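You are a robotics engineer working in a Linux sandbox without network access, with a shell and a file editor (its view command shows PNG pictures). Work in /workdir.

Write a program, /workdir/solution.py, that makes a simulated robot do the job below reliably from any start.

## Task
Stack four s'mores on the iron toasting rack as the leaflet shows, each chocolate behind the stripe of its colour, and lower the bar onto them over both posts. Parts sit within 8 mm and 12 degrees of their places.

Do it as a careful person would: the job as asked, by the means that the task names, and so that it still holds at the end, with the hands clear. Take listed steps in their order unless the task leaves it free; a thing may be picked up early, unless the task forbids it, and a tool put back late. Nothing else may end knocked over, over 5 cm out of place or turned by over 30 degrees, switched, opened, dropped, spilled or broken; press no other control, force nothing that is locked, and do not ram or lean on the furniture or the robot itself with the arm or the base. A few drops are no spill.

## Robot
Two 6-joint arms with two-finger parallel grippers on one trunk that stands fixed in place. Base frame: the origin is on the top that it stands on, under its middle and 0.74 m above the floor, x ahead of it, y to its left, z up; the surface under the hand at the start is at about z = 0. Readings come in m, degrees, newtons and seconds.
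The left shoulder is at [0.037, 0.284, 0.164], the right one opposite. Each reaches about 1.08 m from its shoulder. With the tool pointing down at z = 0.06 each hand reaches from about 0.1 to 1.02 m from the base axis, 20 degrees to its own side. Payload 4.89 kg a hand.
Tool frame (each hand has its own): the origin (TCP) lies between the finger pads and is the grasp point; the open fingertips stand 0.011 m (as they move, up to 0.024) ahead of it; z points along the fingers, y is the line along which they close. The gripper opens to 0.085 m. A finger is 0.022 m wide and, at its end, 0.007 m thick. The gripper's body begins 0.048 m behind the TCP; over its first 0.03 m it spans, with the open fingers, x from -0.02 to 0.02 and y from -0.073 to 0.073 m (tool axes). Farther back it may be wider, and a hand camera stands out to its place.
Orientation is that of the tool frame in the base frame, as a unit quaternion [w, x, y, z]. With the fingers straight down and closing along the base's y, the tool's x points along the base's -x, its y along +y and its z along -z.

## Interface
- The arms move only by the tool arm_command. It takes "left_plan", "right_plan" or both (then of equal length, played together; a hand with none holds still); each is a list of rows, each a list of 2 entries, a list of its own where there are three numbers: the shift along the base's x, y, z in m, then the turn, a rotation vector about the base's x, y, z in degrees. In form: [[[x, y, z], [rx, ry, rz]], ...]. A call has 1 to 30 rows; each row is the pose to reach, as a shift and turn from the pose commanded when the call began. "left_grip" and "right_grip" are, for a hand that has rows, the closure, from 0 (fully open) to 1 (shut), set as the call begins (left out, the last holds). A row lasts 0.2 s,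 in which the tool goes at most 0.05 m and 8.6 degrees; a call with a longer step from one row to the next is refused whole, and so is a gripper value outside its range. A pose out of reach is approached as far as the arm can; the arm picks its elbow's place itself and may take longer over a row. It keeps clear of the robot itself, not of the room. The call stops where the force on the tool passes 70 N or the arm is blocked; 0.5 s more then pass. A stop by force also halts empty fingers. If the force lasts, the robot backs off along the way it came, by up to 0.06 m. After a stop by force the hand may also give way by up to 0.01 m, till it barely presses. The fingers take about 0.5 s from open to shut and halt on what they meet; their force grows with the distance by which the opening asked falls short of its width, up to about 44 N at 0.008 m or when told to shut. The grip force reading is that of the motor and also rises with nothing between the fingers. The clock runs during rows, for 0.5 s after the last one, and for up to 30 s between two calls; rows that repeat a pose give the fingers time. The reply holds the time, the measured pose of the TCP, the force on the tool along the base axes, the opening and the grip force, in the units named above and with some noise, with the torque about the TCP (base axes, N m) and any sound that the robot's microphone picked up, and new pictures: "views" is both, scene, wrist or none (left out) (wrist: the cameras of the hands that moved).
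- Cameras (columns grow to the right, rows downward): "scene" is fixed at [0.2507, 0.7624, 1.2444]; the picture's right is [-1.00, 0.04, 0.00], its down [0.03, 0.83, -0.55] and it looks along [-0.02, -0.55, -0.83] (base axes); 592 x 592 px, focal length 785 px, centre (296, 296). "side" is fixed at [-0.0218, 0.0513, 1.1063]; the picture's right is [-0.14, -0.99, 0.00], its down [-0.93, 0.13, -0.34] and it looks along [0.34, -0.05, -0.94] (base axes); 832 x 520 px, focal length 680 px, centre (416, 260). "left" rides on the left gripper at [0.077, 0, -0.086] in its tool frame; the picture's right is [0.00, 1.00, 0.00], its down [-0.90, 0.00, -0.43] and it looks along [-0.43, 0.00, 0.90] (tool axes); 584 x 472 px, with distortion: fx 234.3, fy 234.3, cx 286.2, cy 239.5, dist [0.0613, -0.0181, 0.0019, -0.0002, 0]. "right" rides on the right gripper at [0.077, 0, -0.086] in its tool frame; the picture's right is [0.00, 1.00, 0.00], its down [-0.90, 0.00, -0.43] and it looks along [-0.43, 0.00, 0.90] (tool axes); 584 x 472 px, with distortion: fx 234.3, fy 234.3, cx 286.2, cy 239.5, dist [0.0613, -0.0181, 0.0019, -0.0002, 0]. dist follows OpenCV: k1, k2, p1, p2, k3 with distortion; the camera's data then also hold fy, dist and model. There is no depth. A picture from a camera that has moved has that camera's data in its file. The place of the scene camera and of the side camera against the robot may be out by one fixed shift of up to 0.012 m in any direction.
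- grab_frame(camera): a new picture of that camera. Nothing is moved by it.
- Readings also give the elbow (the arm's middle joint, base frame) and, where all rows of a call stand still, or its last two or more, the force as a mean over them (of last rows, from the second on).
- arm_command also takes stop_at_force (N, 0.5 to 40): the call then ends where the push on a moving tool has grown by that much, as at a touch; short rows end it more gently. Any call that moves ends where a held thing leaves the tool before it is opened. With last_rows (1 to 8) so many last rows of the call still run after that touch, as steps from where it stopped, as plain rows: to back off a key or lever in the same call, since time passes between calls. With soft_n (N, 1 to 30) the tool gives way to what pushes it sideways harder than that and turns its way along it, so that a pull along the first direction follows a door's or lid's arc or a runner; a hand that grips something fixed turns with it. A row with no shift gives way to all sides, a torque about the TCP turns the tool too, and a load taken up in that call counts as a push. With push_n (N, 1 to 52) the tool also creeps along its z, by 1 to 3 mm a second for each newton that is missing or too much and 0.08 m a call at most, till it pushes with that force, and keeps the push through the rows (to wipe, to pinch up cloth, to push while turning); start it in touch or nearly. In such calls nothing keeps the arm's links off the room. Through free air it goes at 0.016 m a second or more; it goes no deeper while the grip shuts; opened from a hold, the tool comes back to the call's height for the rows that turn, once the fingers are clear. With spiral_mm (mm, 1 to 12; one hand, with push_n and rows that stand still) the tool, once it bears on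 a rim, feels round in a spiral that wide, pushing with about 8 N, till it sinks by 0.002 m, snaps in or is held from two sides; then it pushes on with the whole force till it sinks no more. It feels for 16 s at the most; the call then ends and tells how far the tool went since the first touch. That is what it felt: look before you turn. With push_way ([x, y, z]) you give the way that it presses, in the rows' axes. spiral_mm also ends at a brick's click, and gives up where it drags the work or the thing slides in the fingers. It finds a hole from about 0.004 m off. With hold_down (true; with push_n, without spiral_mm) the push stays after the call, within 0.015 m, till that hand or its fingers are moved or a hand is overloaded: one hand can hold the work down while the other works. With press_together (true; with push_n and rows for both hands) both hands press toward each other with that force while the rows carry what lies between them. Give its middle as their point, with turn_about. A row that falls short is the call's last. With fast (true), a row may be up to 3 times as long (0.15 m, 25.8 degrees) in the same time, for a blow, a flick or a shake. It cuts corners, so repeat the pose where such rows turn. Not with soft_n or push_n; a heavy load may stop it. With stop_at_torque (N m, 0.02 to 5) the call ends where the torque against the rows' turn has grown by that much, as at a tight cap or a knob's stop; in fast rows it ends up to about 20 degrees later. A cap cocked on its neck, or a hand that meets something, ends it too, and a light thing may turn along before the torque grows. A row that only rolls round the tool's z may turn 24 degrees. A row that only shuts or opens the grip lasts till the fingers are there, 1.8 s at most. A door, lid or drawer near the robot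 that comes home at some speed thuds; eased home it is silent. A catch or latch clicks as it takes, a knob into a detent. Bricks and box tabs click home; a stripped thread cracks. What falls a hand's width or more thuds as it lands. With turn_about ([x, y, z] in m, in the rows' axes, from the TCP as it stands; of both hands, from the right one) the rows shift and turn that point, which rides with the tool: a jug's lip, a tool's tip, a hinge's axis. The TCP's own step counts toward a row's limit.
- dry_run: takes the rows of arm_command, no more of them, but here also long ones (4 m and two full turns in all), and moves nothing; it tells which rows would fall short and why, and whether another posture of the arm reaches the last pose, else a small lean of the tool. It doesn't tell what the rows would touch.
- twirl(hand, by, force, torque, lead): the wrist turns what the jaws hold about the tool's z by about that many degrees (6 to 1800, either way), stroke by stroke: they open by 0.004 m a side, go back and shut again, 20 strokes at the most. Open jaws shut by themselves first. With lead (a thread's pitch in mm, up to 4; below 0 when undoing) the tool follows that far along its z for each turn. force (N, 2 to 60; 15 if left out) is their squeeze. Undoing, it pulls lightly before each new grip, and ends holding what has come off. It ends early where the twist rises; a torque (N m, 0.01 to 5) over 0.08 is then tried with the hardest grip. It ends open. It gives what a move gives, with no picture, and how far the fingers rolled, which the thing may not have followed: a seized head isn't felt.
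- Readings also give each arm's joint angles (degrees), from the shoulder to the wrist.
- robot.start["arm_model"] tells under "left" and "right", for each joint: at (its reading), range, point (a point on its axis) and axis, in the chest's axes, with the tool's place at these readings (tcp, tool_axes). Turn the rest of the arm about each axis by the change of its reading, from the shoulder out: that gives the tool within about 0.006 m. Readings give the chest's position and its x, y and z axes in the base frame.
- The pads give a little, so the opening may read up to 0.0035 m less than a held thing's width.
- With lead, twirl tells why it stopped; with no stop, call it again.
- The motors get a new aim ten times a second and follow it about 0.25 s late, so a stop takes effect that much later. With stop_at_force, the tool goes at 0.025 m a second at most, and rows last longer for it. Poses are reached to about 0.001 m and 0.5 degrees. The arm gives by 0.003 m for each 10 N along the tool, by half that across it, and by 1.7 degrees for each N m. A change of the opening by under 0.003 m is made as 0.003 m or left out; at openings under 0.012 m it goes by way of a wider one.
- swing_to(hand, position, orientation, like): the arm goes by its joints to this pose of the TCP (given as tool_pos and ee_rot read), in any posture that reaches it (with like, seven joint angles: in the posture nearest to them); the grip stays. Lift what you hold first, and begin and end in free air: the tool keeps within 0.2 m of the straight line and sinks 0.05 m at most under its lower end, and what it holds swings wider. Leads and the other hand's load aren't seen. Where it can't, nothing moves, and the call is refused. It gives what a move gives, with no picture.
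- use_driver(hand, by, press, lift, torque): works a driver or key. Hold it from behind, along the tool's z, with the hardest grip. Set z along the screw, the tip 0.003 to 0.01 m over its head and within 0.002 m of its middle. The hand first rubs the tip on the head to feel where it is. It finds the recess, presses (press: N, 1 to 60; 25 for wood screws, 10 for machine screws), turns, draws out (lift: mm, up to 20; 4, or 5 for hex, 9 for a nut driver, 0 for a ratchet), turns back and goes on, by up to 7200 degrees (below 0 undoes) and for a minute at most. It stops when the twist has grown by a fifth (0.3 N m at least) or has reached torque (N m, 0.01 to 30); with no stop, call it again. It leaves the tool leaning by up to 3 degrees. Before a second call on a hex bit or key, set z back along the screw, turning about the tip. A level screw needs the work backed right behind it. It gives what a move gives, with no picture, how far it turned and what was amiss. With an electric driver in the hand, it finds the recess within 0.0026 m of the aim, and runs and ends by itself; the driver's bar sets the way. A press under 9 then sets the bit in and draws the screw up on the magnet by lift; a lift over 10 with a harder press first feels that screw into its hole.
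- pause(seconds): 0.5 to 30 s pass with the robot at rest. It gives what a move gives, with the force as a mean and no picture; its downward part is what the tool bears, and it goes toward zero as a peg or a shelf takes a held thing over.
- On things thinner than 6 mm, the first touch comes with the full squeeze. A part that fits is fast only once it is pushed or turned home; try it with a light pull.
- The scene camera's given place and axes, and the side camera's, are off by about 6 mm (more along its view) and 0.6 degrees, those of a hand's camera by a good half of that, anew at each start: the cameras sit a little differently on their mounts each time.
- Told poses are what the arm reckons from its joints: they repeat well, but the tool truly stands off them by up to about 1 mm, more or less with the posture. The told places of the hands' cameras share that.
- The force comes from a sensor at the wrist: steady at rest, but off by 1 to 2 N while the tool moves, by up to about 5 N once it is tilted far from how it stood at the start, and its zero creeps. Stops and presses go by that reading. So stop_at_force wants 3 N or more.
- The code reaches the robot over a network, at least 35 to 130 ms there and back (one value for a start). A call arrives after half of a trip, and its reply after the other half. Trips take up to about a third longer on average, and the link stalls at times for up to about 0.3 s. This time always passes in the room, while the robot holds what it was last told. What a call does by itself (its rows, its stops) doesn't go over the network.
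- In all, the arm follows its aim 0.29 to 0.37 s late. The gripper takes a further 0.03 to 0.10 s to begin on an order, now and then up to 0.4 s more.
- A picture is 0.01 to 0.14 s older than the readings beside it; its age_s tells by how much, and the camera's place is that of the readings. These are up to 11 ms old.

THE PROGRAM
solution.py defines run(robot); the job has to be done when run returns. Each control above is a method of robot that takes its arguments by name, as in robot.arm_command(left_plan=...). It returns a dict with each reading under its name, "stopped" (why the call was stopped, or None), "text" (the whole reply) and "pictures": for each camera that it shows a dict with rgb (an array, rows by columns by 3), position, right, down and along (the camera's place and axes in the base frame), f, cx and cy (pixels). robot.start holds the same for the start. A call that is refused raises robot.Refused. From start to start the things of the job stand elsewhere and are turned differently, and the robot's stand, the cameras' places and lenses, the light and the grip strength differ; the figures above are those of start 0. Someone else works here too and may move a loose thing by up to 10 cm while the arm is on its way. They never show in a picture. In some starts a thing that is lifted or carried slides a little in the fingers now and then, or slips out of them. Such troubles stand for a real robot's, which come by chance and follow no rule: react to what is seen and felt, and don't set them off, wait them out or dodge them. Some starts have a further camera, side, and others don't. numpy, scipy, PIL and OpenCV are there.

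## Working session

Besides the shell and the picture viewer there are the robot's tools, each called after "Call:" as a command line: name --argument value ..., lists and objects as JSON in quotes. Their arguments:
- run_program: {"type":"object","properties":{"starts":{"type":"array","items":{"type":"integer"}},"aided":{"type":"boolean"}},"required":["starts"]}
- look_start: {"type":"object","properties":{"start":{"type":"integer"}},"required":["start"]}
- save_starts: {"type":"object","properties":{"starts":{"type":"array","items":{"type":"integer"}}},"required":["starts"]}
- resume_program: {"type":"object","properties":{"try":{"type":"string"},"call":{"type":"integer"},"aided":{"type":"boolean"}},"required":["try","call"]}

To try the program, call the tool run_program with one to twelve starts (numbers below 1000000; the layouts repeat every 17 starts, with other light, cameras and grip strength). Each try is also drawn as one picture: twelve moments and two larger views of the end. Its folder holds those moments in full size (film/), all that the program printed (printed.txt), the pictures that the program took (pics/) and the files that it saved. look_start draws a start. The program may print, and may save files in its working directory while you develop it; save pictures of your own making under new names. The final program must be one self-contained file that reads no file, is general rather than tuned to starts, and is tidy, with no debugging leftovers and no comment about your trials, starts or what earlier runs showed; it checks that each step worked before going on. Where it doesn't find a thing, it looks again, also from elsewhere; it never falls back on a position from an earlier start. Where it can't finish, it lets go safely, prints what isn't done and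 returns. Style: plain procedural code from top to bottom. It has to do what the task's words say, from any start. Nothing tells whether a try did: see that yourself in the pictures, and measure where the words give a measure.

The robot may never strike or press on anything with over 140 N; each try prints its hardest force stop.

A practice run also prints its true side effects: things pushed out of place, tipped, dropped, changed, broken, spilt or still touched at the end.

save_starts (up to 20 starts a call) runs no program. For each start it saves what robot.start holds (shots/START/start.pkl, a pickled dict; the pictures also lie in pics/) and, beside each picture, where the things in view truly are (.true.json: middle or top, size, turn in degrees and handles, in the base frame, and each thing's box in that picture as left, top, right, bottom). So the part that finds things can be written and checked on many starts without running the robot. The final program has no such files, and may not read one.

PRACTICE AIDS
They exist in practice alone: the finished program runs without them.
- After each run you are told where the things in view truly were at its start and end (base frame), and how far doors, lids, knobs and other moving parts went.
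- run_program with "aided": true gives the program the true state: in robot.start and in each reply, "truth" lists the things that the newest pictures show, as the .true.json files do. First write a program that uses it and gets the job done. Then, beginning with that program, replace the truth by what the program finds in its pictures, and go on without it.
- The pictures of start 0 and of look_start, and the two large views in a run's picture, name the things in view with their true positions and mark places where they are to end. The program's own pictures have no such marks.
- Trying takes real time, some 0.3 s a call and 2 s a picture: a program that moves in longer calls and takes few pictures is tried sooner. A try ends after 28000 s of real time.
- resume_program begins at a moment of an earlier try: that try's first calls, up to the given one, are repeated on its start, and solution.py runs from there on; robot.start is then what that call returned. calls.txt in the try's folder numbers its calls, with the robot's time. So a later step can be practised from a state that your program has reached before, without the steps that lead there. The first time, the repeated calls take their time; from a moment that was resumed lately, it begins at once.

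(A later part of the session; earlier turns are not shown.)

```bash
cd /workdir; ls runs/002_start0 runs/002_start0/*/; sed -e "s/'truth'.*//" runs/002_start0/printed.txt | cut -c1-400; cat runs/002_start0/calls.txt | cut -c1-150 | head -8
```

```text
runs/002_start0:
calls.txt
film
film.png
log.pkl
pics
printed.txt
solution.py

runs/002_start0/film/:
00_0s.png
01_0s.png
02_6s.png
03_6s.png
04_13s.png
05_13s.png
06_18s.png
07_18s.png
08_24s.png
09_24s.png
10_26s.png
11_26s.png

runs/002_start0/pics/:
000_left.json
000_left.png
000_right.json
000_right.png
000_scene.json
000_scene.png
000_side.json
000_side.png
002_right.json
002_right.png
004_left.json
004_left.png
007_left.json
007_left.png
009_left.json
009_left.png
011_left.json
011_left.png
014_left.json
014_left.png
016_left.json
016_left.png
021_left.json
021_left.png
023_left.json
023_left.png
027_left.json
027_left.png
029_left.json
029_left.png
['Refused', 'start']
/workdir/runs/002_start0
go right [0.45, -0.35, 0.3] -> [0.4498, -0.3495, 0.3002] [0.0, 0.001, 1.0, 0.001] 2.0 None [-9.6, -16.1, 0.0, 110.5, 94.3, 89.9, -9.5]
t: 2.0
left_tool_pos: [0.5225, 0.2045, 0.3]
left_ee_rot: [0.0, 0.0, 1.0, 0.0]
left_force: [0.4, -0.1, 0.0]
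left_wrist_torque: [0.01, 0.05, 0.01]
left_grip_width: 0.0853
left_grasp_force: 0.1
left_joint angles: [9.8, 0.4, 0.0, 96.5, 96.9, 90.0, 9.8]
left_elbow: [0.062, 0.413, 0.589]
right_tool_pos: [0.4498, -0.3495, 0.3002]
right_ee_rot: [0.0, 0.001, 1.0, 0.001]
right_force: [0.1, 0.4, 0.1]
right_wrist_torque: [-0.05, 0.03, 0.0]
right_grip_width: 0.0853
right_grasp_force: 0.1
right_joint angles: [-9.6, -16.1, 0.0, 110.5, 94.3, 89.9, -9.5]
right_elbow: [-0.0549, -0.393, 0.572]
right joints allow a turn about the tool's z of: [180.0, -160.0]
chest position: [-0.0001, 0.0, 0.164]
chest axes: [[1.0, -0.0001, 0.0], [0.0001, 1.0, 0.0], [0.0, 0.0, 1.0]]
{'stopped': None, 'text': 'taken', 'taken': '', 
go left [0.38, 0.0, 0.25] -> [0.3798, -0.0002, 0.2495] [0.0, 0.0, 1.0, 0.001] 4.1 None [38.0, 4.2, 0.0, 100.1, 104.2, 90.1, 38.0]
go left [0.36, 0.0, 0.12] -> [0.36, 0.0003, 0.1209] [0.0, 0.0, 1.0, 0.0] 5.7 None [39.4, 10.0, 0.0, 114.1, 124.1, 90.0, 39.4]
go left [0.32, 0.12, 0.1] -> [0.3199, 0.1198, 0.0995] [0.0, 0.0, 1.0, -0.001] 7.2 None [29.4, -4.3, 0.0, 133.2, 129.0, 89.9, 29.4]
go left [0.32, -0.12, 0.1] -> [0.3197, -0.12, 0.0998] [0.0, 0.0, 1.0, 0.001] 9.3 None [51.4, 21.8, 0.0, 101.8, 123.5, 90.1, 51.4]
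go left [0.254, 0.1, 0.11] -> [0.2543, 0.0998, 0.1098] [0.001, -0.706, 0.708, 0.0] 12.7 None [37.9, -9.0, 0.0, 135.3, 126.4, 90.1, 127.7]
go left [0.254, 0.04, 0.04] -> [0.2538, 0.0407, 0.0402] [0.0, 0.709, -0.705, 0.0] 14.2 None [44.6, 7.5, 0.0, 133.1, 140.7, 90.0, 134.9]
go left [0.254, 0.04, 0.11] -> [0.2541, 0.0394, 0.1102] [-0.001, -0.706, 0.708, -0.001] 15.5 None [44.6, -0.9, 0.0, 128.1, 127.2, 89.9, 134.5]
go left [0.345, 0.16, 0.11] -> [0.3452, 0.1607, 0.1097] [-0.001, -0.706, 0.708, 0.0] 17.2 None [21.9, -7.1, 0.0, 133.8, 126.5, 89.9, 111.7]
go left [0.345, 0.16, 0.04] -> [0.3447, 0.1593, 0.0408] [-0.002, 0.709, -0.705, 0.001] 18.5 None [22.3, 2.3, 0.0, 139.1, 141.5, 90.2, 112.6]
go left [0.345, 0.0, 0.06] -> [0.345, -0.0004, 0.0593] [0.0, -0.707, 0.708, 0.004] 20.2 None [40.6, 15.0, 0.0, 119.1, 133.7, 90.0, 130.4]
go left [0.435, 0.2, 0.11] -> [0.4351, 0.2003, 0.1107] [0.001, -0.706, 0.708, -0.002] 22.4 None [12.3, 0.0, 0.0, 127.2, 127.4, 89.9, 102.1]
go left [0.435, 0.2, 0.06] -> [0.4352, 0.2001, 0.0595] [0.0, 0.709, -0.705, 0.0] 23.7 None [12.4, 6.0, 0.0, 130.6, 136.7, 90.0, 102.7]
go left [0.34, 0.3, 0.11] -> [0.3397, 0.3, 0.1099] [0.0, -0.706, 0.708, -0.001] 25.4 None [-2.9, -22.2, 0.0, 143.9, 121.8, 89.9, 86.8]
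90 [0.25, 0.37, 0.035] {'stopped': None, 'text': "left hand would fall short: row 1 (row 1: the arm would meet the robot's body; short by 0.036 m and 0.0 degrees; no clear posture reaches the last pose from here; it does with the tool turned by [-11.0, 11.0, 0.0] degrees about the base axes)", 'left hand would fall short': "row 1 (row 1: the arm would meet the robot's body; short by 0.036 m and 0.
90 [0.25, 0.28, 0.035] {'stopped': None, 'text': "left hand would fall short: row 1 (row 1: the arm would meet the robot's body; short by 0.006 m and 0.0 degrees; no clear posture reaches the last pose from here; it does with the tool turned by [0.0, -15.0, 0.0] degrees about the base axes)", 'left hand would fall short': "row 1 (row 1: the arm would meet the robot's body; short by 0.006 m and 0.0
90 [0.2, 0.41, 0.035] {'stopped': None, 'text': "left hand would fall short: row 1 (row 1: the arm would meet the robot's body; short by 0.081 m and 0.0 degrees; no clear posture reaches the last pose from here)", 'left hand would fall short': "row 1 (row 1: the arm would meet the robot's body; short by 0.081 m and 0.0 degrees; no clear posture reaches the last pose from here)", 
90 [0.25, -0.37, 0.035] {'stopped': None, 'text': 'every row is in reach', 'every row is in reach': '', 
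0 [0.25, 0.37, 0.035] {'stopped': None, 'text': "left hand would fall short: row 1 (row 1: the arm would meet the robot's body; short by 0.041 m and 28.0 degrees; no clear posture reaches the last pose from here; it does with the tool turned by [0.0, 15.0, 0.0] degrees about the base axes)", 'left hand would fall short': "row 1 (row 1: the arm would meet the robot's body; short by 0.041 m and 28.0
0 [0.25, 0.28, 0.035] {'stopped': None, 'text': "left hand would fall short: row 1 (row 1: the arm would meet the robot's body; short by 0.005 m and 4.0 degrees; no clear posture reaches the last pose from here; it does with the tool turned by [-11.0, 11.0, 0.0] degrees about the base axes)", 'left hand would fall short': "row 1 (row 1: the arm would meet the robot's body; short by 0.005 m and 4.0
0 [0.2, 0.41, 0.035] {'stopped': None, 'text': "left hand would fall short: row 1 (row 1: the arm would meet the robot's body; short by 0.097 m and 45.0 degrees; no clear posture reaches the last pose from here; it does with the tool turned by [0.0, 30.0, 0.0] degrees about the base axes)", 'left hand would fall short': "row 1 (row 1: the arm would meet the robot's body; short by 0.097 m and 45.0 
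0 [0.25, -0.37, 0.035] {'stopped': None, 'text': 'left hand would fall short: row 1 (row 1: the arm would meet the other arm; short by 0.109 m and 15.0 degrees; another posture of the arm reaches the last pose)', 'left hand would fall short': 'row 1 (row 1: the arm would meet the other arm; short by 0.109 m and 15.0 degrees; another posture of the arm reaches the last pose)', 
-90 [0.25, 0.37, 0.035] {'stopped': None, 'text': "left hand would fall short: row 1 (row 1: the arm would meet the robot's body; short by 0.035 m and 46.0 degrees; no clear posture reaches the last pose from here; it does with the tool turned by [0.0, 15.0, 0.0] degrees about the base axes)", 'left hand would fall short': "row 1 (row 1: the arm would meet the robot's body; short by 0.035 m and 46
-90 [0.25, 0.28, 0.035] {'stopped': None, 'text': "left hand would fall short: row 1 (row 1: the arm would meet the robot's body; short by 0.006 m and 10.0 degrees; no clear posture reaches the last pose from here; it does with the tool turned by [0.0, 15.0, 0.0] degrees about the base axes)", 'left hand would fall short': "row 1 (row 1: the arm would meet the robot's body; short by 0.006 m and 10
-90 [0.2, 0.41, 0.035] {'stopped': None, 'text': "left hand would fall short: row 1 (row 1: the arm would meet the robot's body; short by 0.104 m and 97.0 degrees; no clear posture reaches the last pose from here)", 'left hand would fall short': "row 1 (row 1: the arm would meet the robot's body; short by 0.104 m and 97.0 degrees; no clear posture reaches the last pose from here)", 
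-90 [0.25, -0.37, 0.035] {'stopped': None, 'text': 'every row is in reach', 'every row is in reach': '', 
1 2.0 s arm_command
2 2.0 s grab_frame
3 4.1 s arm_command
4 4.2 s grab_frame
5 5.7 s arm_command
6 5.7 s grab_frame
7 7.2 s arm_command
8 7.2 s grab_frame
```

```bash
cd /workdir; cat > mont.py <<'E'
import cv2,sys,numpy as np
def mont(files,out,cols=3,scale=1.0,crop=None):
    ims=[]
    for f in files:
        im=cv2.imread(f) if isinstance(f,str) else f
        if crop: im=im[crop[1]:crop[3],crop[0]:crop[2]]
        im=cv2.resize(im,None,fx=scale,fy=scale,interpolation=cv2.INTER_CUBIC if scale>1 else cv2.INTER_AREA)
        if isinstance(f,str): cv2.putText(im,f.split('/')[-1][:-4],(4,14),0,0.45,(0,255,255),1)
        ims.append(im)
    h=max(i.shape[0] for i in ims); w=max(i.shape[1] for i in ims)
    rows=(len(ims)+cols-1)//cols
    M=np.zeros((rows*h,cols*w,3),np.uint8)
    for k,i in enumerate(ims): M[k//cols*h:k//cols*h+i.shape[0],k%cols*w:k%cols*w+i.shape[1]]=i
    cv2.imwrite(out,M)
if __name__=='__main__':
    mont(sys.argv[4:],sys.argv[1],int(sys.argv[2]),float(sys.argv[3]))
E
cd runs/002_start0/pics; python3 /workdir/mont.py /workdir/v/a.png 3 1.1 00[2479]_*.png 01*.png 02[13]*.png
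```

```text
(no output)
```

View /workdir/v/a.png

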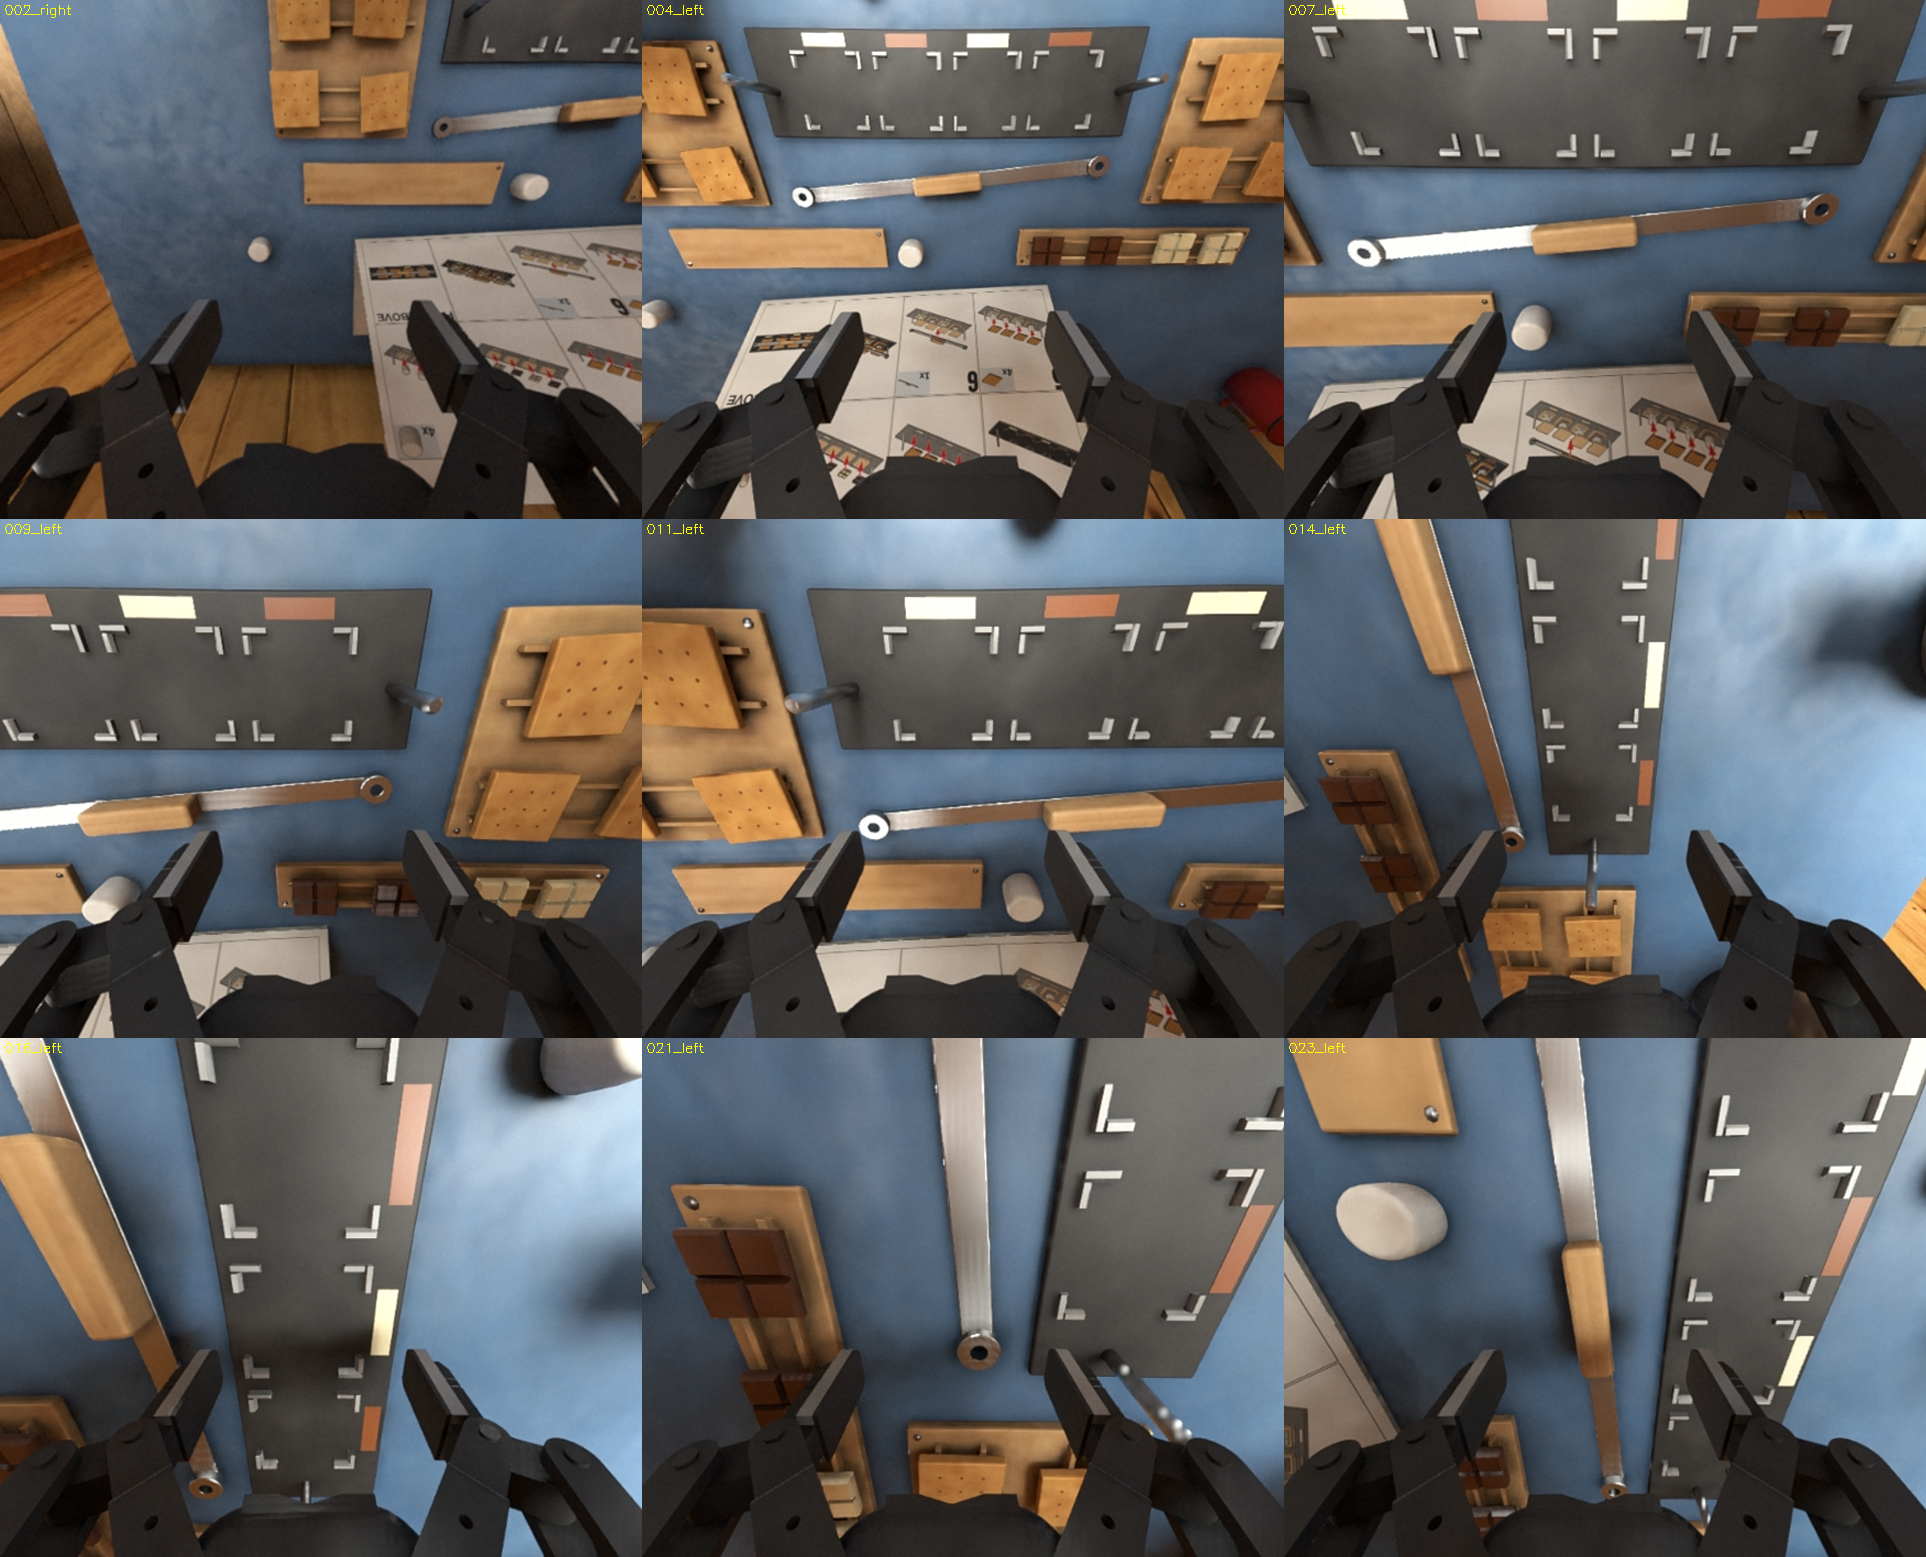

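```bash
cd /workdir; cat > dev.py <<'E'
import numpy as np, cv2, json, glob, pickle
from scipy.spatial.transform import Rotation as Rot
def load(path):
    j=json.load(open(path[:-4]+'.json'))
    p={k:(np.array(v) if isinstance(v,list) else v) for k,v in j.items()}
    p['rgb']=cv2.imread(path)[:,:,::-1].copy()
    return p
def proj(p,X):
    X=np.asarray(X,float)
    d=X-p['position']; x=d@p['right']; y=d@p['down']; z=d@p['along']
    z=np.where(z<1e-3,np.nan,z); x=x/z; y=y/z
    if 'dist' in p:
        k1,k2,p1,p2,k3=p['dist']; r2=x*x+y*y; g=1+k1*r2+k2*r2*r2+k3*r2**3
        x,y=x*g+2*p1*x*y+p2*(r2+2*x*x), y*g+p1*(r2+2*y*y)+2*p2*x*y
        x=np.where(r2>3,np.nan,x)
    return np.stack([p['f']*x+p['cx'],p.get('fy',p['f'])*y+p['cy']],-1)
def ortho(p,cx,cy,z,hx,hy,res):
    xs=cx+hx-np.arange(int(2*hx/res))*res; ys=cy+hy-np.arange(int(2*hy/res))*res
    X=np.stack([*np.meshgrid(xs,ys,indexing='ij'),np.full((len(xs),len(ys)),z)],-1)
    uv=np.nan_to_num(proj(p,X),nan=-10).astype(np.float32)
    return cv2.remap(p['rgb'],uv[...,0],uv[...,1],cv2.INTER_CUBIC)
def grid(im,cx,cy,hx,hy,res,step=0.01):
    im=im.copy()
    for x in np.arange(np.ceil((cx-hx)/step),(cx+hx)/step)*step:
        r=int(round((cx+hx-x)/res)); cv2.line(im,(0,r),(8,r),(255,255,0),1); cv2.putText(im,f'{x*1000:.0f}',(9,r+3),0,0.33,(255,255,0),1)
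    for y in np.arange(np.ceil((cy-hy)/step),(cy+hy)/step)*step:
        c=int(round((cy+hy-y)/res)); cv2.line(im,(c,0),(c,8),(255,255,0),1); cv2.putText(im,f'{y*1000:.0f}',(c-10,18),0,0.33,(255,255,0),1)
    return im
def save(path,im): cv2.imwrite(path,np.ascontiguousarray(im[:,:,::-1]))
E
python3 - <<'E'
from dev import *
d='runs/002_start0/pics/'
ims=[]
for n in ('004','009','011'):
    p=load(d+n+'_left.png')
    a=(0.29,-0.007,0.005,0.09,0.22,0.00025)
    ims.append(grid(ortho(p,*a),a[0],a[1],a[3],a[4],a[5]))
save('v/a.png',np.vstack(ims[:2]))
import mont
mont.mont([d+'021_left.png'],'v/b.png',1,5,(270,230,520,380))
E
```

```text
(no output)
```

View /workdir/v/a.png

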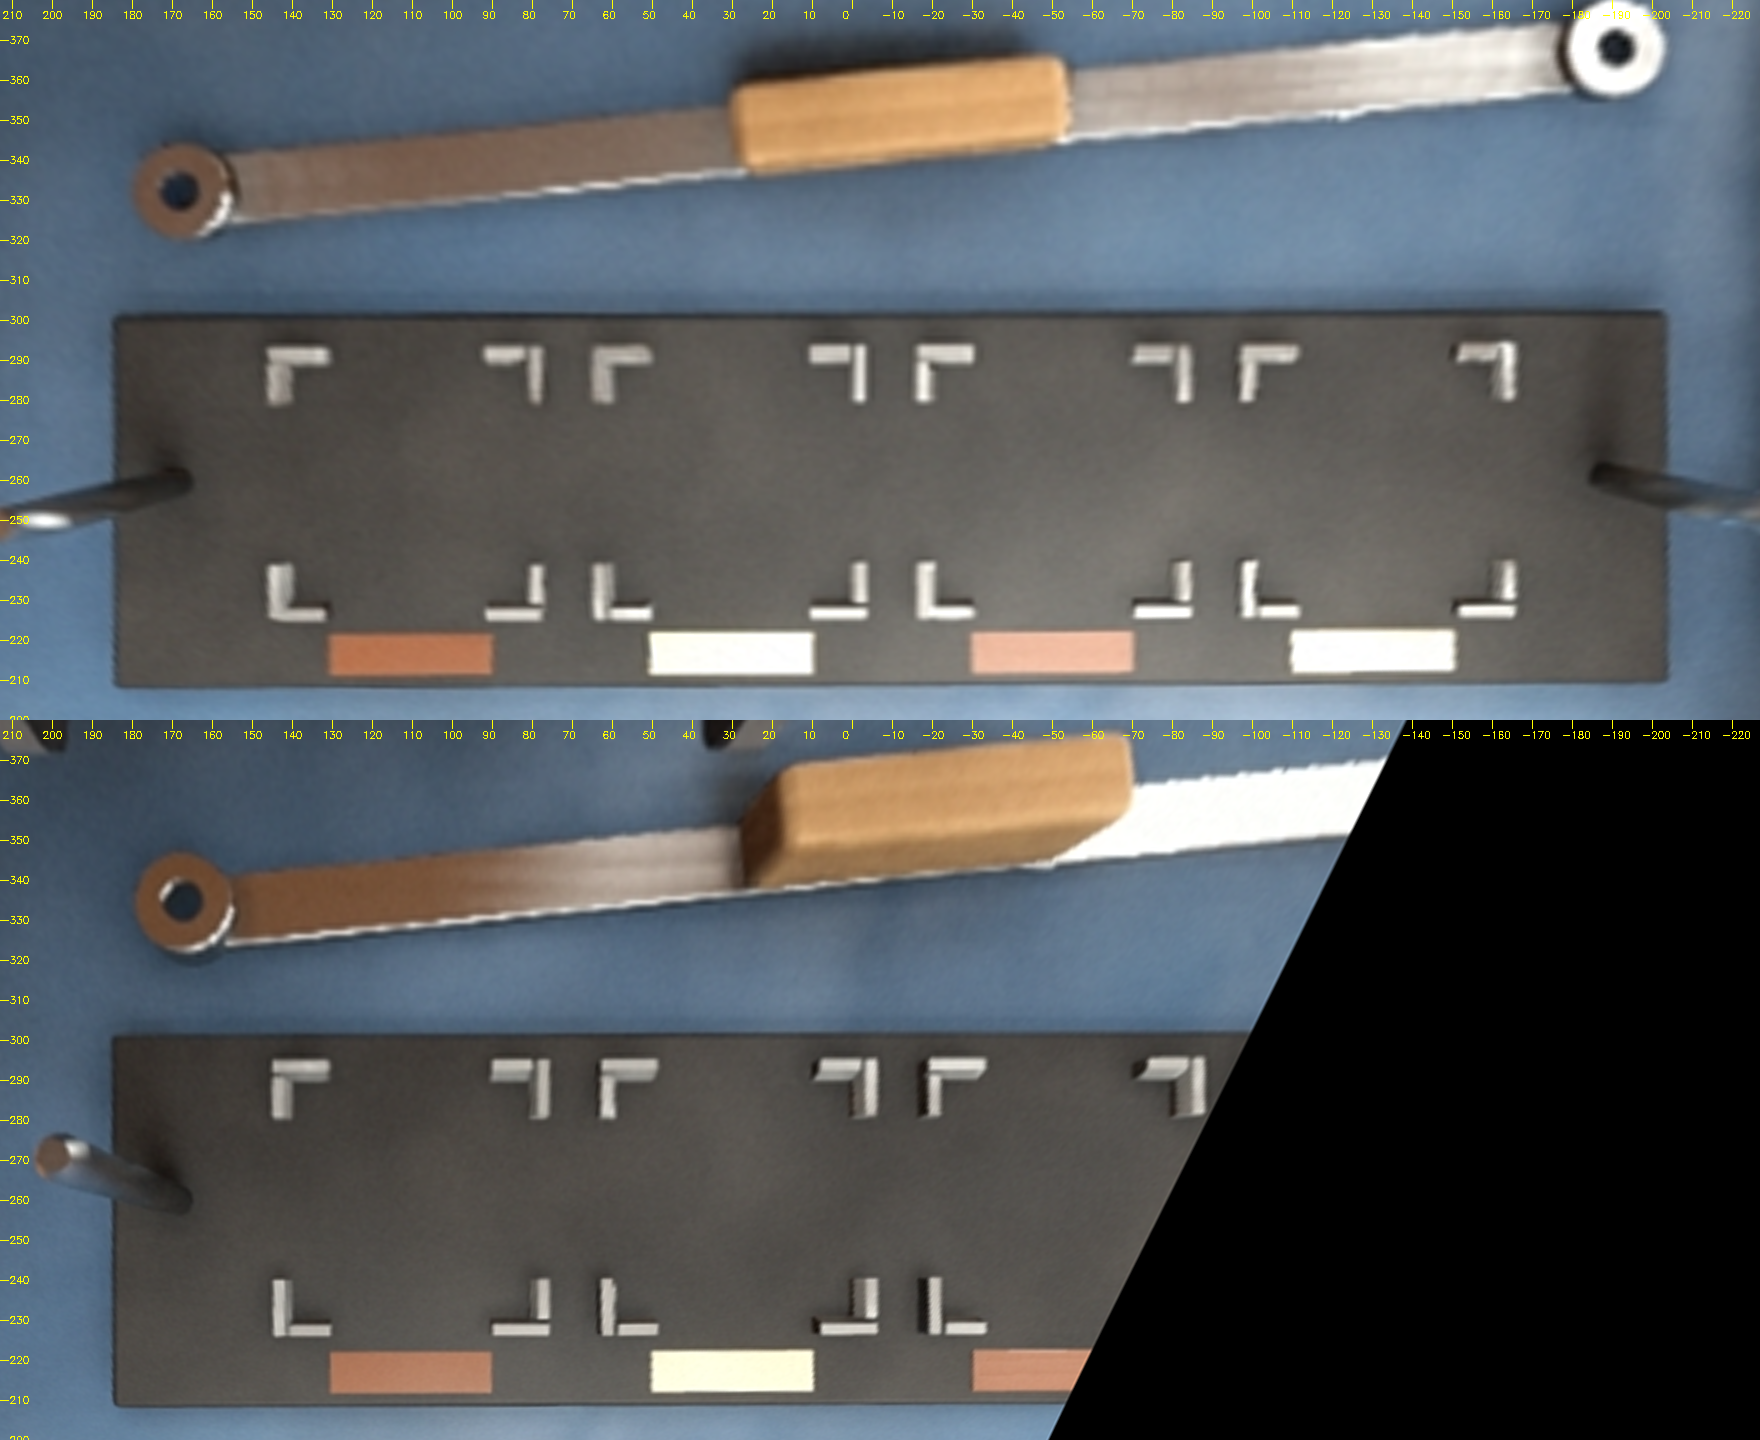

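```bash
cd /workdir; cat > base.txt <<'E'
import numpy as np, pickle, time, os
from scipy.spatial.transform import Rotation as Rot
S={}
LOG=[]
def R_of(q): return Rot.from_quat([q[1],q[2],q[3],q[0]])
def down(yaw,tilt=0): return Rot.from_euler('z',yaw,degrees=True)*Rot.from_euler('y',180+tilt,degrees=True)
def rows_to(h,p,R,step=0.045):
    p0=np.array(S[h+'_tool_pos']); R0=R_of(S[h+'_ee_rot'])
    d=np.array(p)-p0; rv=(R*R0.inv()).as_rotvec(degrees=True)
    n=int(max(1,np.ceil(np.linalg.norm(d)/step),np.ceil(np.linalg.norm(rv)/8)))
    return [[list(d*k/n),list(rv*k/n)] for k in range(1,n+1)]
def go(robot,h,p,R,grip=None,step=0.045,**kw):
    rows=rows_to(h,p,R,step); rows.append(rows[-1])
    if grip is not None: kw[h+'_grip']=grip
    r=robot.arm_command(**{h+'_plan':rows},**kw); S.update(r)
    print('go',h,np.round(p,4),'->',r[h+'_tool_pos'],r['t'],r['stopped'],'F',r[h+'_force'],'w',r[h+'_grip_width'],r[h+'_grasp_force'])
    return r
def grip(robot,h,g,n=3):
    r=robot.arm_command(**{h+'_plan':[[[0,0,0],[0,0,0]]]*n,h+'_grip':g}); S.update(r)
    print('grip',h,round(g,3),'asked',round(0.085*(1-g),4),'w',r[h+'_grip_width'],r[h+'_grasp_force'],'F',r[h+'_force'],r['t'],r['stopped'])
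    return r
def snap(robot,h):
    r=robot.grab_frame(camera=h)
    LOG.append((h,{k:v for k,v in S.items() if k.startswith(h)},r))
    return r
E
cp base.txt solution.py; cat >> solution.py <<'E'
def run(robot):
    S.update(robot.start)
    go(robot,'left',[0.33,0.1,0.2],down(0))
    go(robot,'right',[0.33,-0.2,0.3],down(90))
    go(robot,'right',[0.33,-0.06,0.21],down(90,-60)); snap(robot,'right')
    go(robot,'left',[0.33,0.1,0.2],down(-90)); snap(robot,'right')
    for g in (0.25,0.5,0.75):
        grip(robot,'left',g); snap(robot,'right')
    go(robot,'left',[0.33,0.1,0.2],down(90)); snap(robot,'right')
    go(robot,'right',[0.33,-0.2,0.3],down(90))
    go(robot,'right',[0.45,-0.4,0.35],down(0))
    go(robot,'left',[0.5,0.3,0.15],down(0))
    for g in (0,0.15,0.3,0.45,0.6,0.8,1):
        go(robot,'left',[0.5,0.3,0.03],down(0),grip=g)
        go(robot,'left',[0.5,0.3,0.005],down(0),step=0.002,stop_at_force=4)
        r=robot.pause(seconds=0.5); S.update(r); print('   ',r['left_tool_pos'],r['left_force'])
        go(robot,'left',[0.5,0.3,0.03],down(0))
    go(robot,'left',[0.5,0.3,0.15],down(0))
    go(robot,'left',[0.258,0.033,0.15],down(90))
    go(robot,'left',[0.258,0.033,0.035],down(90))
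    r=go(robot,'left',[0.258,0.033,0.015],down(90),step=0.002,stop_at_force=4); print(r['text'])
    go(robot,'left',[0.258,0.033,0.15],down(90),grip=0.3)
    go(robot,'left',[0.438,-0.06,0.15],down(0))
    go(robot,'left',[0.438,-0.06,0.028],down(0)); snap(robot,'left')
    for w in (0.034,0.033,0.032,0.031,0.030,0.029,0.028):
        grip(robot,'left',1-0.045/0.085)
        grip(robot,'left',1-w/0.085,5)
    snap(robot,'left')
    grip(robot,'left',1-0.045/0.085); snap(robot,'left')
    go(robot,'left',[0.438,-0.06,0.15],down(0))
    go(robot,'left',[0.341,0.271,0.15],down(88),grip=0.15)
    go(robot,'left',[0.341,0.271,0.035],down(88)); snap(robot,'left')
    for w in (0.056,0.054,0.052,0.05):
        grip(robot,'left',0.15)
        grip(robot,'left',1-w/0.085,5)
    go(robot,'left',[0.341,0.271,0.12],down(88)); snap(robot,'left')
    go(robot,'left',[0.341,0.271,0.036],down(88))
    grip(robot,'left',0.15)
    go(robot,'left',[0.341,0.271,0.12],down(88))
    pickle.dump(LOG,open('log.pkl','wb'))
E
```

```text
(no output)
```

Call:
run_program --starts '[0]'

```text
start 0: the program ran to its end; ended at 132 s after 87 calls; force stops 0; side effects: sm cracker0 broken; picture: runs/003_start0/film.png
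truly, at the start (base frame, m): iron toasting rack middle [0.254, -0.007, 0.038], turned -90.0 degrees; graham cracker middle [0.341, 0.271, 0.018], turned -92.0 degrees; graham cracker middle [0.338, 0.362, 0.018], turned -94.0 degrees; graham cracker middle [0.26, 0.283, 0.018], turned -88.0 degrees; graham cracker middle [0.261, 0.372, 0.018], turned -94.0 degrees; graham cracker middle [0.34, -0.267, 0.018], turned -84.0 degrees; graham cracker middle [0.337, -0.372, 0.018], turned -88.0 degrees; graham cracker middle [0.253, -0.28, 0.018], turned -93.0 degrees; graham cracker middle [0.255, -0.362, 0.018], turned -88.0 degrees; milk chocolate square middle [0.435, 0.12, 0.019], turned -90.0 degrees; white chocolate square middle [0.432, 0.28, 0.019], turned -89.0 degrees; milk chocolate square middle [0.435, 0.193, 0.019], turned -90.0 degrees; white chocolate square middle [0.433, 0.336, 0.019], turned -87.0 degrees; marshmallow middle [0.158, -0.08, 0.015], turned 146.0 degrees; marshmallow middle [0.438, -0.06, 0.015], turned -95.0 degrees; marshmallow middle [0.53, -0.433, 0.015], turned 53.0 degrees
truly, at the end (base frame, m): iron toasting rack middle [0.254, -0.007, 0.038], turned -90.0 degrees; graham cracker middle [-15.95, 3.75, -60.737], turned -92.0 degrees; graham cracker middle [0.338, 0.362, 0.018], turned -94.0 degrees; graham cracker middle [0.26, 0.283, 0.018], turned -88.0 degrees; graham cracker middle [0.261, 0.372, 0.018], turned -94.0 degrees; graham cracker middle [0.34, -0.267, 0.018], turned -84.0 degrees; graham cracker middle [0.337, -0.372, 0.018], turned -88.0 degrees; graham cracker middle [0.253, -0.28, 0.018], turned -93.0 degrees; graham cracker middle [0.255, -0.362, 0.018], turned -88.0 degrees; milk chocolate square middle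 [0.435, 0.12, 0.019], turned -90.0 degrees; white chocolate square middle [0.432, 0.28, 0.019], turned -89.0 degrees; milk chocolate square middle [0.435, 0.193, 0.019], turned -90.0 degrees; white chocolate square middle [0.433, 0.336, 0.019], turned -87.0 degrees; marshmallow middle [0.158, -0.08, 0.015], turned 146.0 degrees; marshmallow middle [0.438, -0.06, 0.015], turned -95.0 degrees; marshmallow middle [0.53, -0.433, 0.015], turned 53.0 degrees
 0.0595 0.1
go left [ 0.438 -0.06   0.15 ] -> [0.4374, -0.0604, 0.1501] 81.1 None F [-0.6, 0.3, -0.1] w 0.0595 0.0
go left [ 0.438 -0.06   0.028] -> [0.4381, -0.0599, 0.0277] 82.5 None F [-0.2, 0.4, 0.4] w 0.0595 0.0
grip left 0.471 asked 0.045 w 0.0449 0.1 F [0.2, 0.2, 0.3] 84.1 None
grip left 0.6 asked 0.034 w 0.0337 0.1 F [-0.2, 0.2, 0.4] 86.0 None
grip left 0.471 asked 0.045 w 0.0449 0.0 F [-0.2, 0.5, 0.1] 87.4 None
grip left 0.612 asked 0.033 w 0.0326 0.1 F [0.2, 0.2, 0.4] 89.3 None
grip left 0.471 asked 0.045 w 0.0449 0.1 F [-0.2, 0.2, 0.3] 90.8 None
grip left 0.624 asked 0.032 w 0.032 0.6 F [-0.1, 0.2, 0.2] 92.6 None
grip left 0.471 asked 0.045 w 0.0449 0.0 F [-0.2, 0.0, 0.2] 94.1 None
grip left 0.635 asked 0.031 w 0.0309 0.1 F [-0.1, 0.3, 0.1] 96.0 None
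grip left 0.471 asked 0.045 w 0.0449 0.1 F [-0.2, 0.2, 0.1] 97.5 None
grip left 0.647 asked 0.03 w 0.0303 1.1 F [-0.1, 0.1, 0.6] 99.3 None
grip left 0.471 asked 0.045 w 0.0452 0.2 F [-0.6, 0.1, 0.0] 100.8 None
grip left 0.659 asked 0.029 w 0.0296 1.1 F [-0.1, 0.0, 0.9] 102.7 None
grip left 0.471 asked 0.045 w 0.0452 0.0 F [0.6, -0.3, 0.4] 104.1 None
grip left 0.671 asked 0.028 w 0.0275 3.9 F [-0.3, 0.3, 2.6] 106.0 None
grip left 0.471 asked 0.045 w 0.0449 0.1 F [0.0, 0.0, 0.1] 107.5 None
go left [ 0.438 -0.06   0.15 ] -> [0.438, -0.0601, 0.1506] 109.0 None F [-0.1, 1.0, -0.6] w 0.0449 0.0
go left [0.341 0.271 0.15 ] -> [0.3403, 0.2703, 0.1498] 112.3 None F [0.3, 0.1, -0.4] w 0.0728 0.1
go left [0.341 0.271 0.035] -> [0.3413, 0.2712, 0.0344] 113.8 None F [0.1, 0.2, -0.2] w 0.0728 0.0
grip left 0.15 asked 0.0723 w 0.0728 0.1 F [-0.2, 0.2, 0.0] 115.1 None
grip left 0.341 asked 0.056 w 0.0561 0.1 F [0.1, 0.9, 0.4] 117.0 None
grip left 0.15 asked 0.0723 w 0.0728 0.0 F [-0.3, 0.9, 0.2] 118.5 None
grip left 0.365 asked 0.054 w 0.0561 7.3 F [0.0, 0.8, 1.1] 120.3 None
grip left 0.15 asked 0.0723 w 0.0724 0.0 F [0.2, 0.7, 0.6] 121.8 None
grip left 0.388 asked 0.052 w 0.0561 16.7 F [-0.3, 0.6, 3.0] 123.7 None
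grip left 0.15 asked 0.0723 w 0.0724 0.1 F [0.3, 0.3, -0.7] 125.2 None
grip left 0.412 asked 0.05 w 0.0503 0.1 F [0.2, 0.7, -0.2] 127.0 None
go left [0.341 0.271 0.12 ] -> [0.3407, 0.2713, 0.1204] 128.3 None F [0.0, 0.7, -0.2] w 0.0503 0.0
go left [0.341 0.271 0.036] -> [0.3413, 0.2714, 0.0362] 129.6 None F [-0.4, 0.0, 0.1] w 0.0503 0.1
grip left 0.15 asked 0.0723 w 0.0724 0.1 F [-0.3, -0.4, -0.1] 131.1 None
go left [0.341 0.271 0.12 ] -> [0.341, 0.2711, 0.12] 132.3 None F [-0.1, -0.3, -0.1] w 0.0724 0.0
```

```bash
cd /workdir; grep -v '^left_\|^right_\|^chest' runs/003_start0/printed.txt | head -48 | tail -40 | grep -A1 '0.005\|0.015' | cut -c1-150; cd runs/003_start0/pics; ls *.png;  python3 /workdir/mont.py /workdir/v/a.png 3 1.1 $(ls *.png | grep -v '^000' | sed -n '1p;2p;4p;6p;7p;8p;9p;10p;11p')
```

```text
go left [0.5   0.3   0.005] -> [0.5006, 0.2998, 0.0109] 35.0 stopped in row 13 (left hand): the force on the tool changed by as much as was asked; the
    [0.5005, 0.2999, 0.0109] [0.3, -0.1, 0.7]
--
go left [0.5   0.3   0.005] -> [0.5001, 0.2999, 0.0155] 41.3 stopped in row 10 (left hand): the force on the tool changed by as much as was asked; the
    [0.5002, 0.2999, 0.0155] [-0.1, 0.3, 0.5]
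go left [0.5  0.3  0.03] -> [0.4992, 0.2999, 0.0301] 43.5 None F [0.0, 0.4, -1.0] w 0.0724 0.0
--
go left [0.5   0.3   0.005] -> [0.5005, 0.3003, 0.0191] 46.7 stopped in row 8 (left hand): the force on the tool changed by as much as was asked; the 
    [0.5004, 0.3003, 0.0191] [-0.1, 0.1, 0.5]
--
go left [0.5   0.3   0.005] -> [0.5004, 0.3001, 0.0215] 51.8 stopped in row 7 (left hand): the force on the tool changed by as much as was asked; the 
    [0.5004, 0.3002, 0.0215] [-0.3, 0.1, 0.5]
--
go left [0.5   0.3   0.005] -> [0.5004, 0.3003, 0.0231] 56.8 stopped in row 6 (left hand): the force on the tool changed by as much as was asked; the 
    [0.5004, 0.3004, 0.0231] [-0.3, 0.7, -0.3]
--
go left [0.5   0.3   0.005] -> [0.5005, 0.3001, 0.0242] 61.5 stopped in row 5 (left hand): the force on the tool changed by as much as was asked; the 
    [0.5005, 0.3001, 0.0242] [0.1, 0.8, 0.7]
--
go left [0.5   0.3   0.005] -> [0.5004, 0.2999, 0.0237] 66.4 stopped in row 6 (left hand): the force on the tool changed by as much as was asked; the 
    [0.5004, 0.2999, 0.0237] [-0.1, 1.2, 0.4]
--
go left [0.258 0.033 0.015] -> [0.2583, 0.0334, 0.0296] 76.3 stopped in row 5 (left hand): the force on the tool changed by as much as was asked; the 
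t: 76.3
000_left.png
000_right.png
000_scene.png
000_side.png
005_right.png
008_right.png
010_right.png
012_right.png
014_right.png
017_right.png
066_left.png
084_left.png
086_left.png
091_left.png
104_left.png
```

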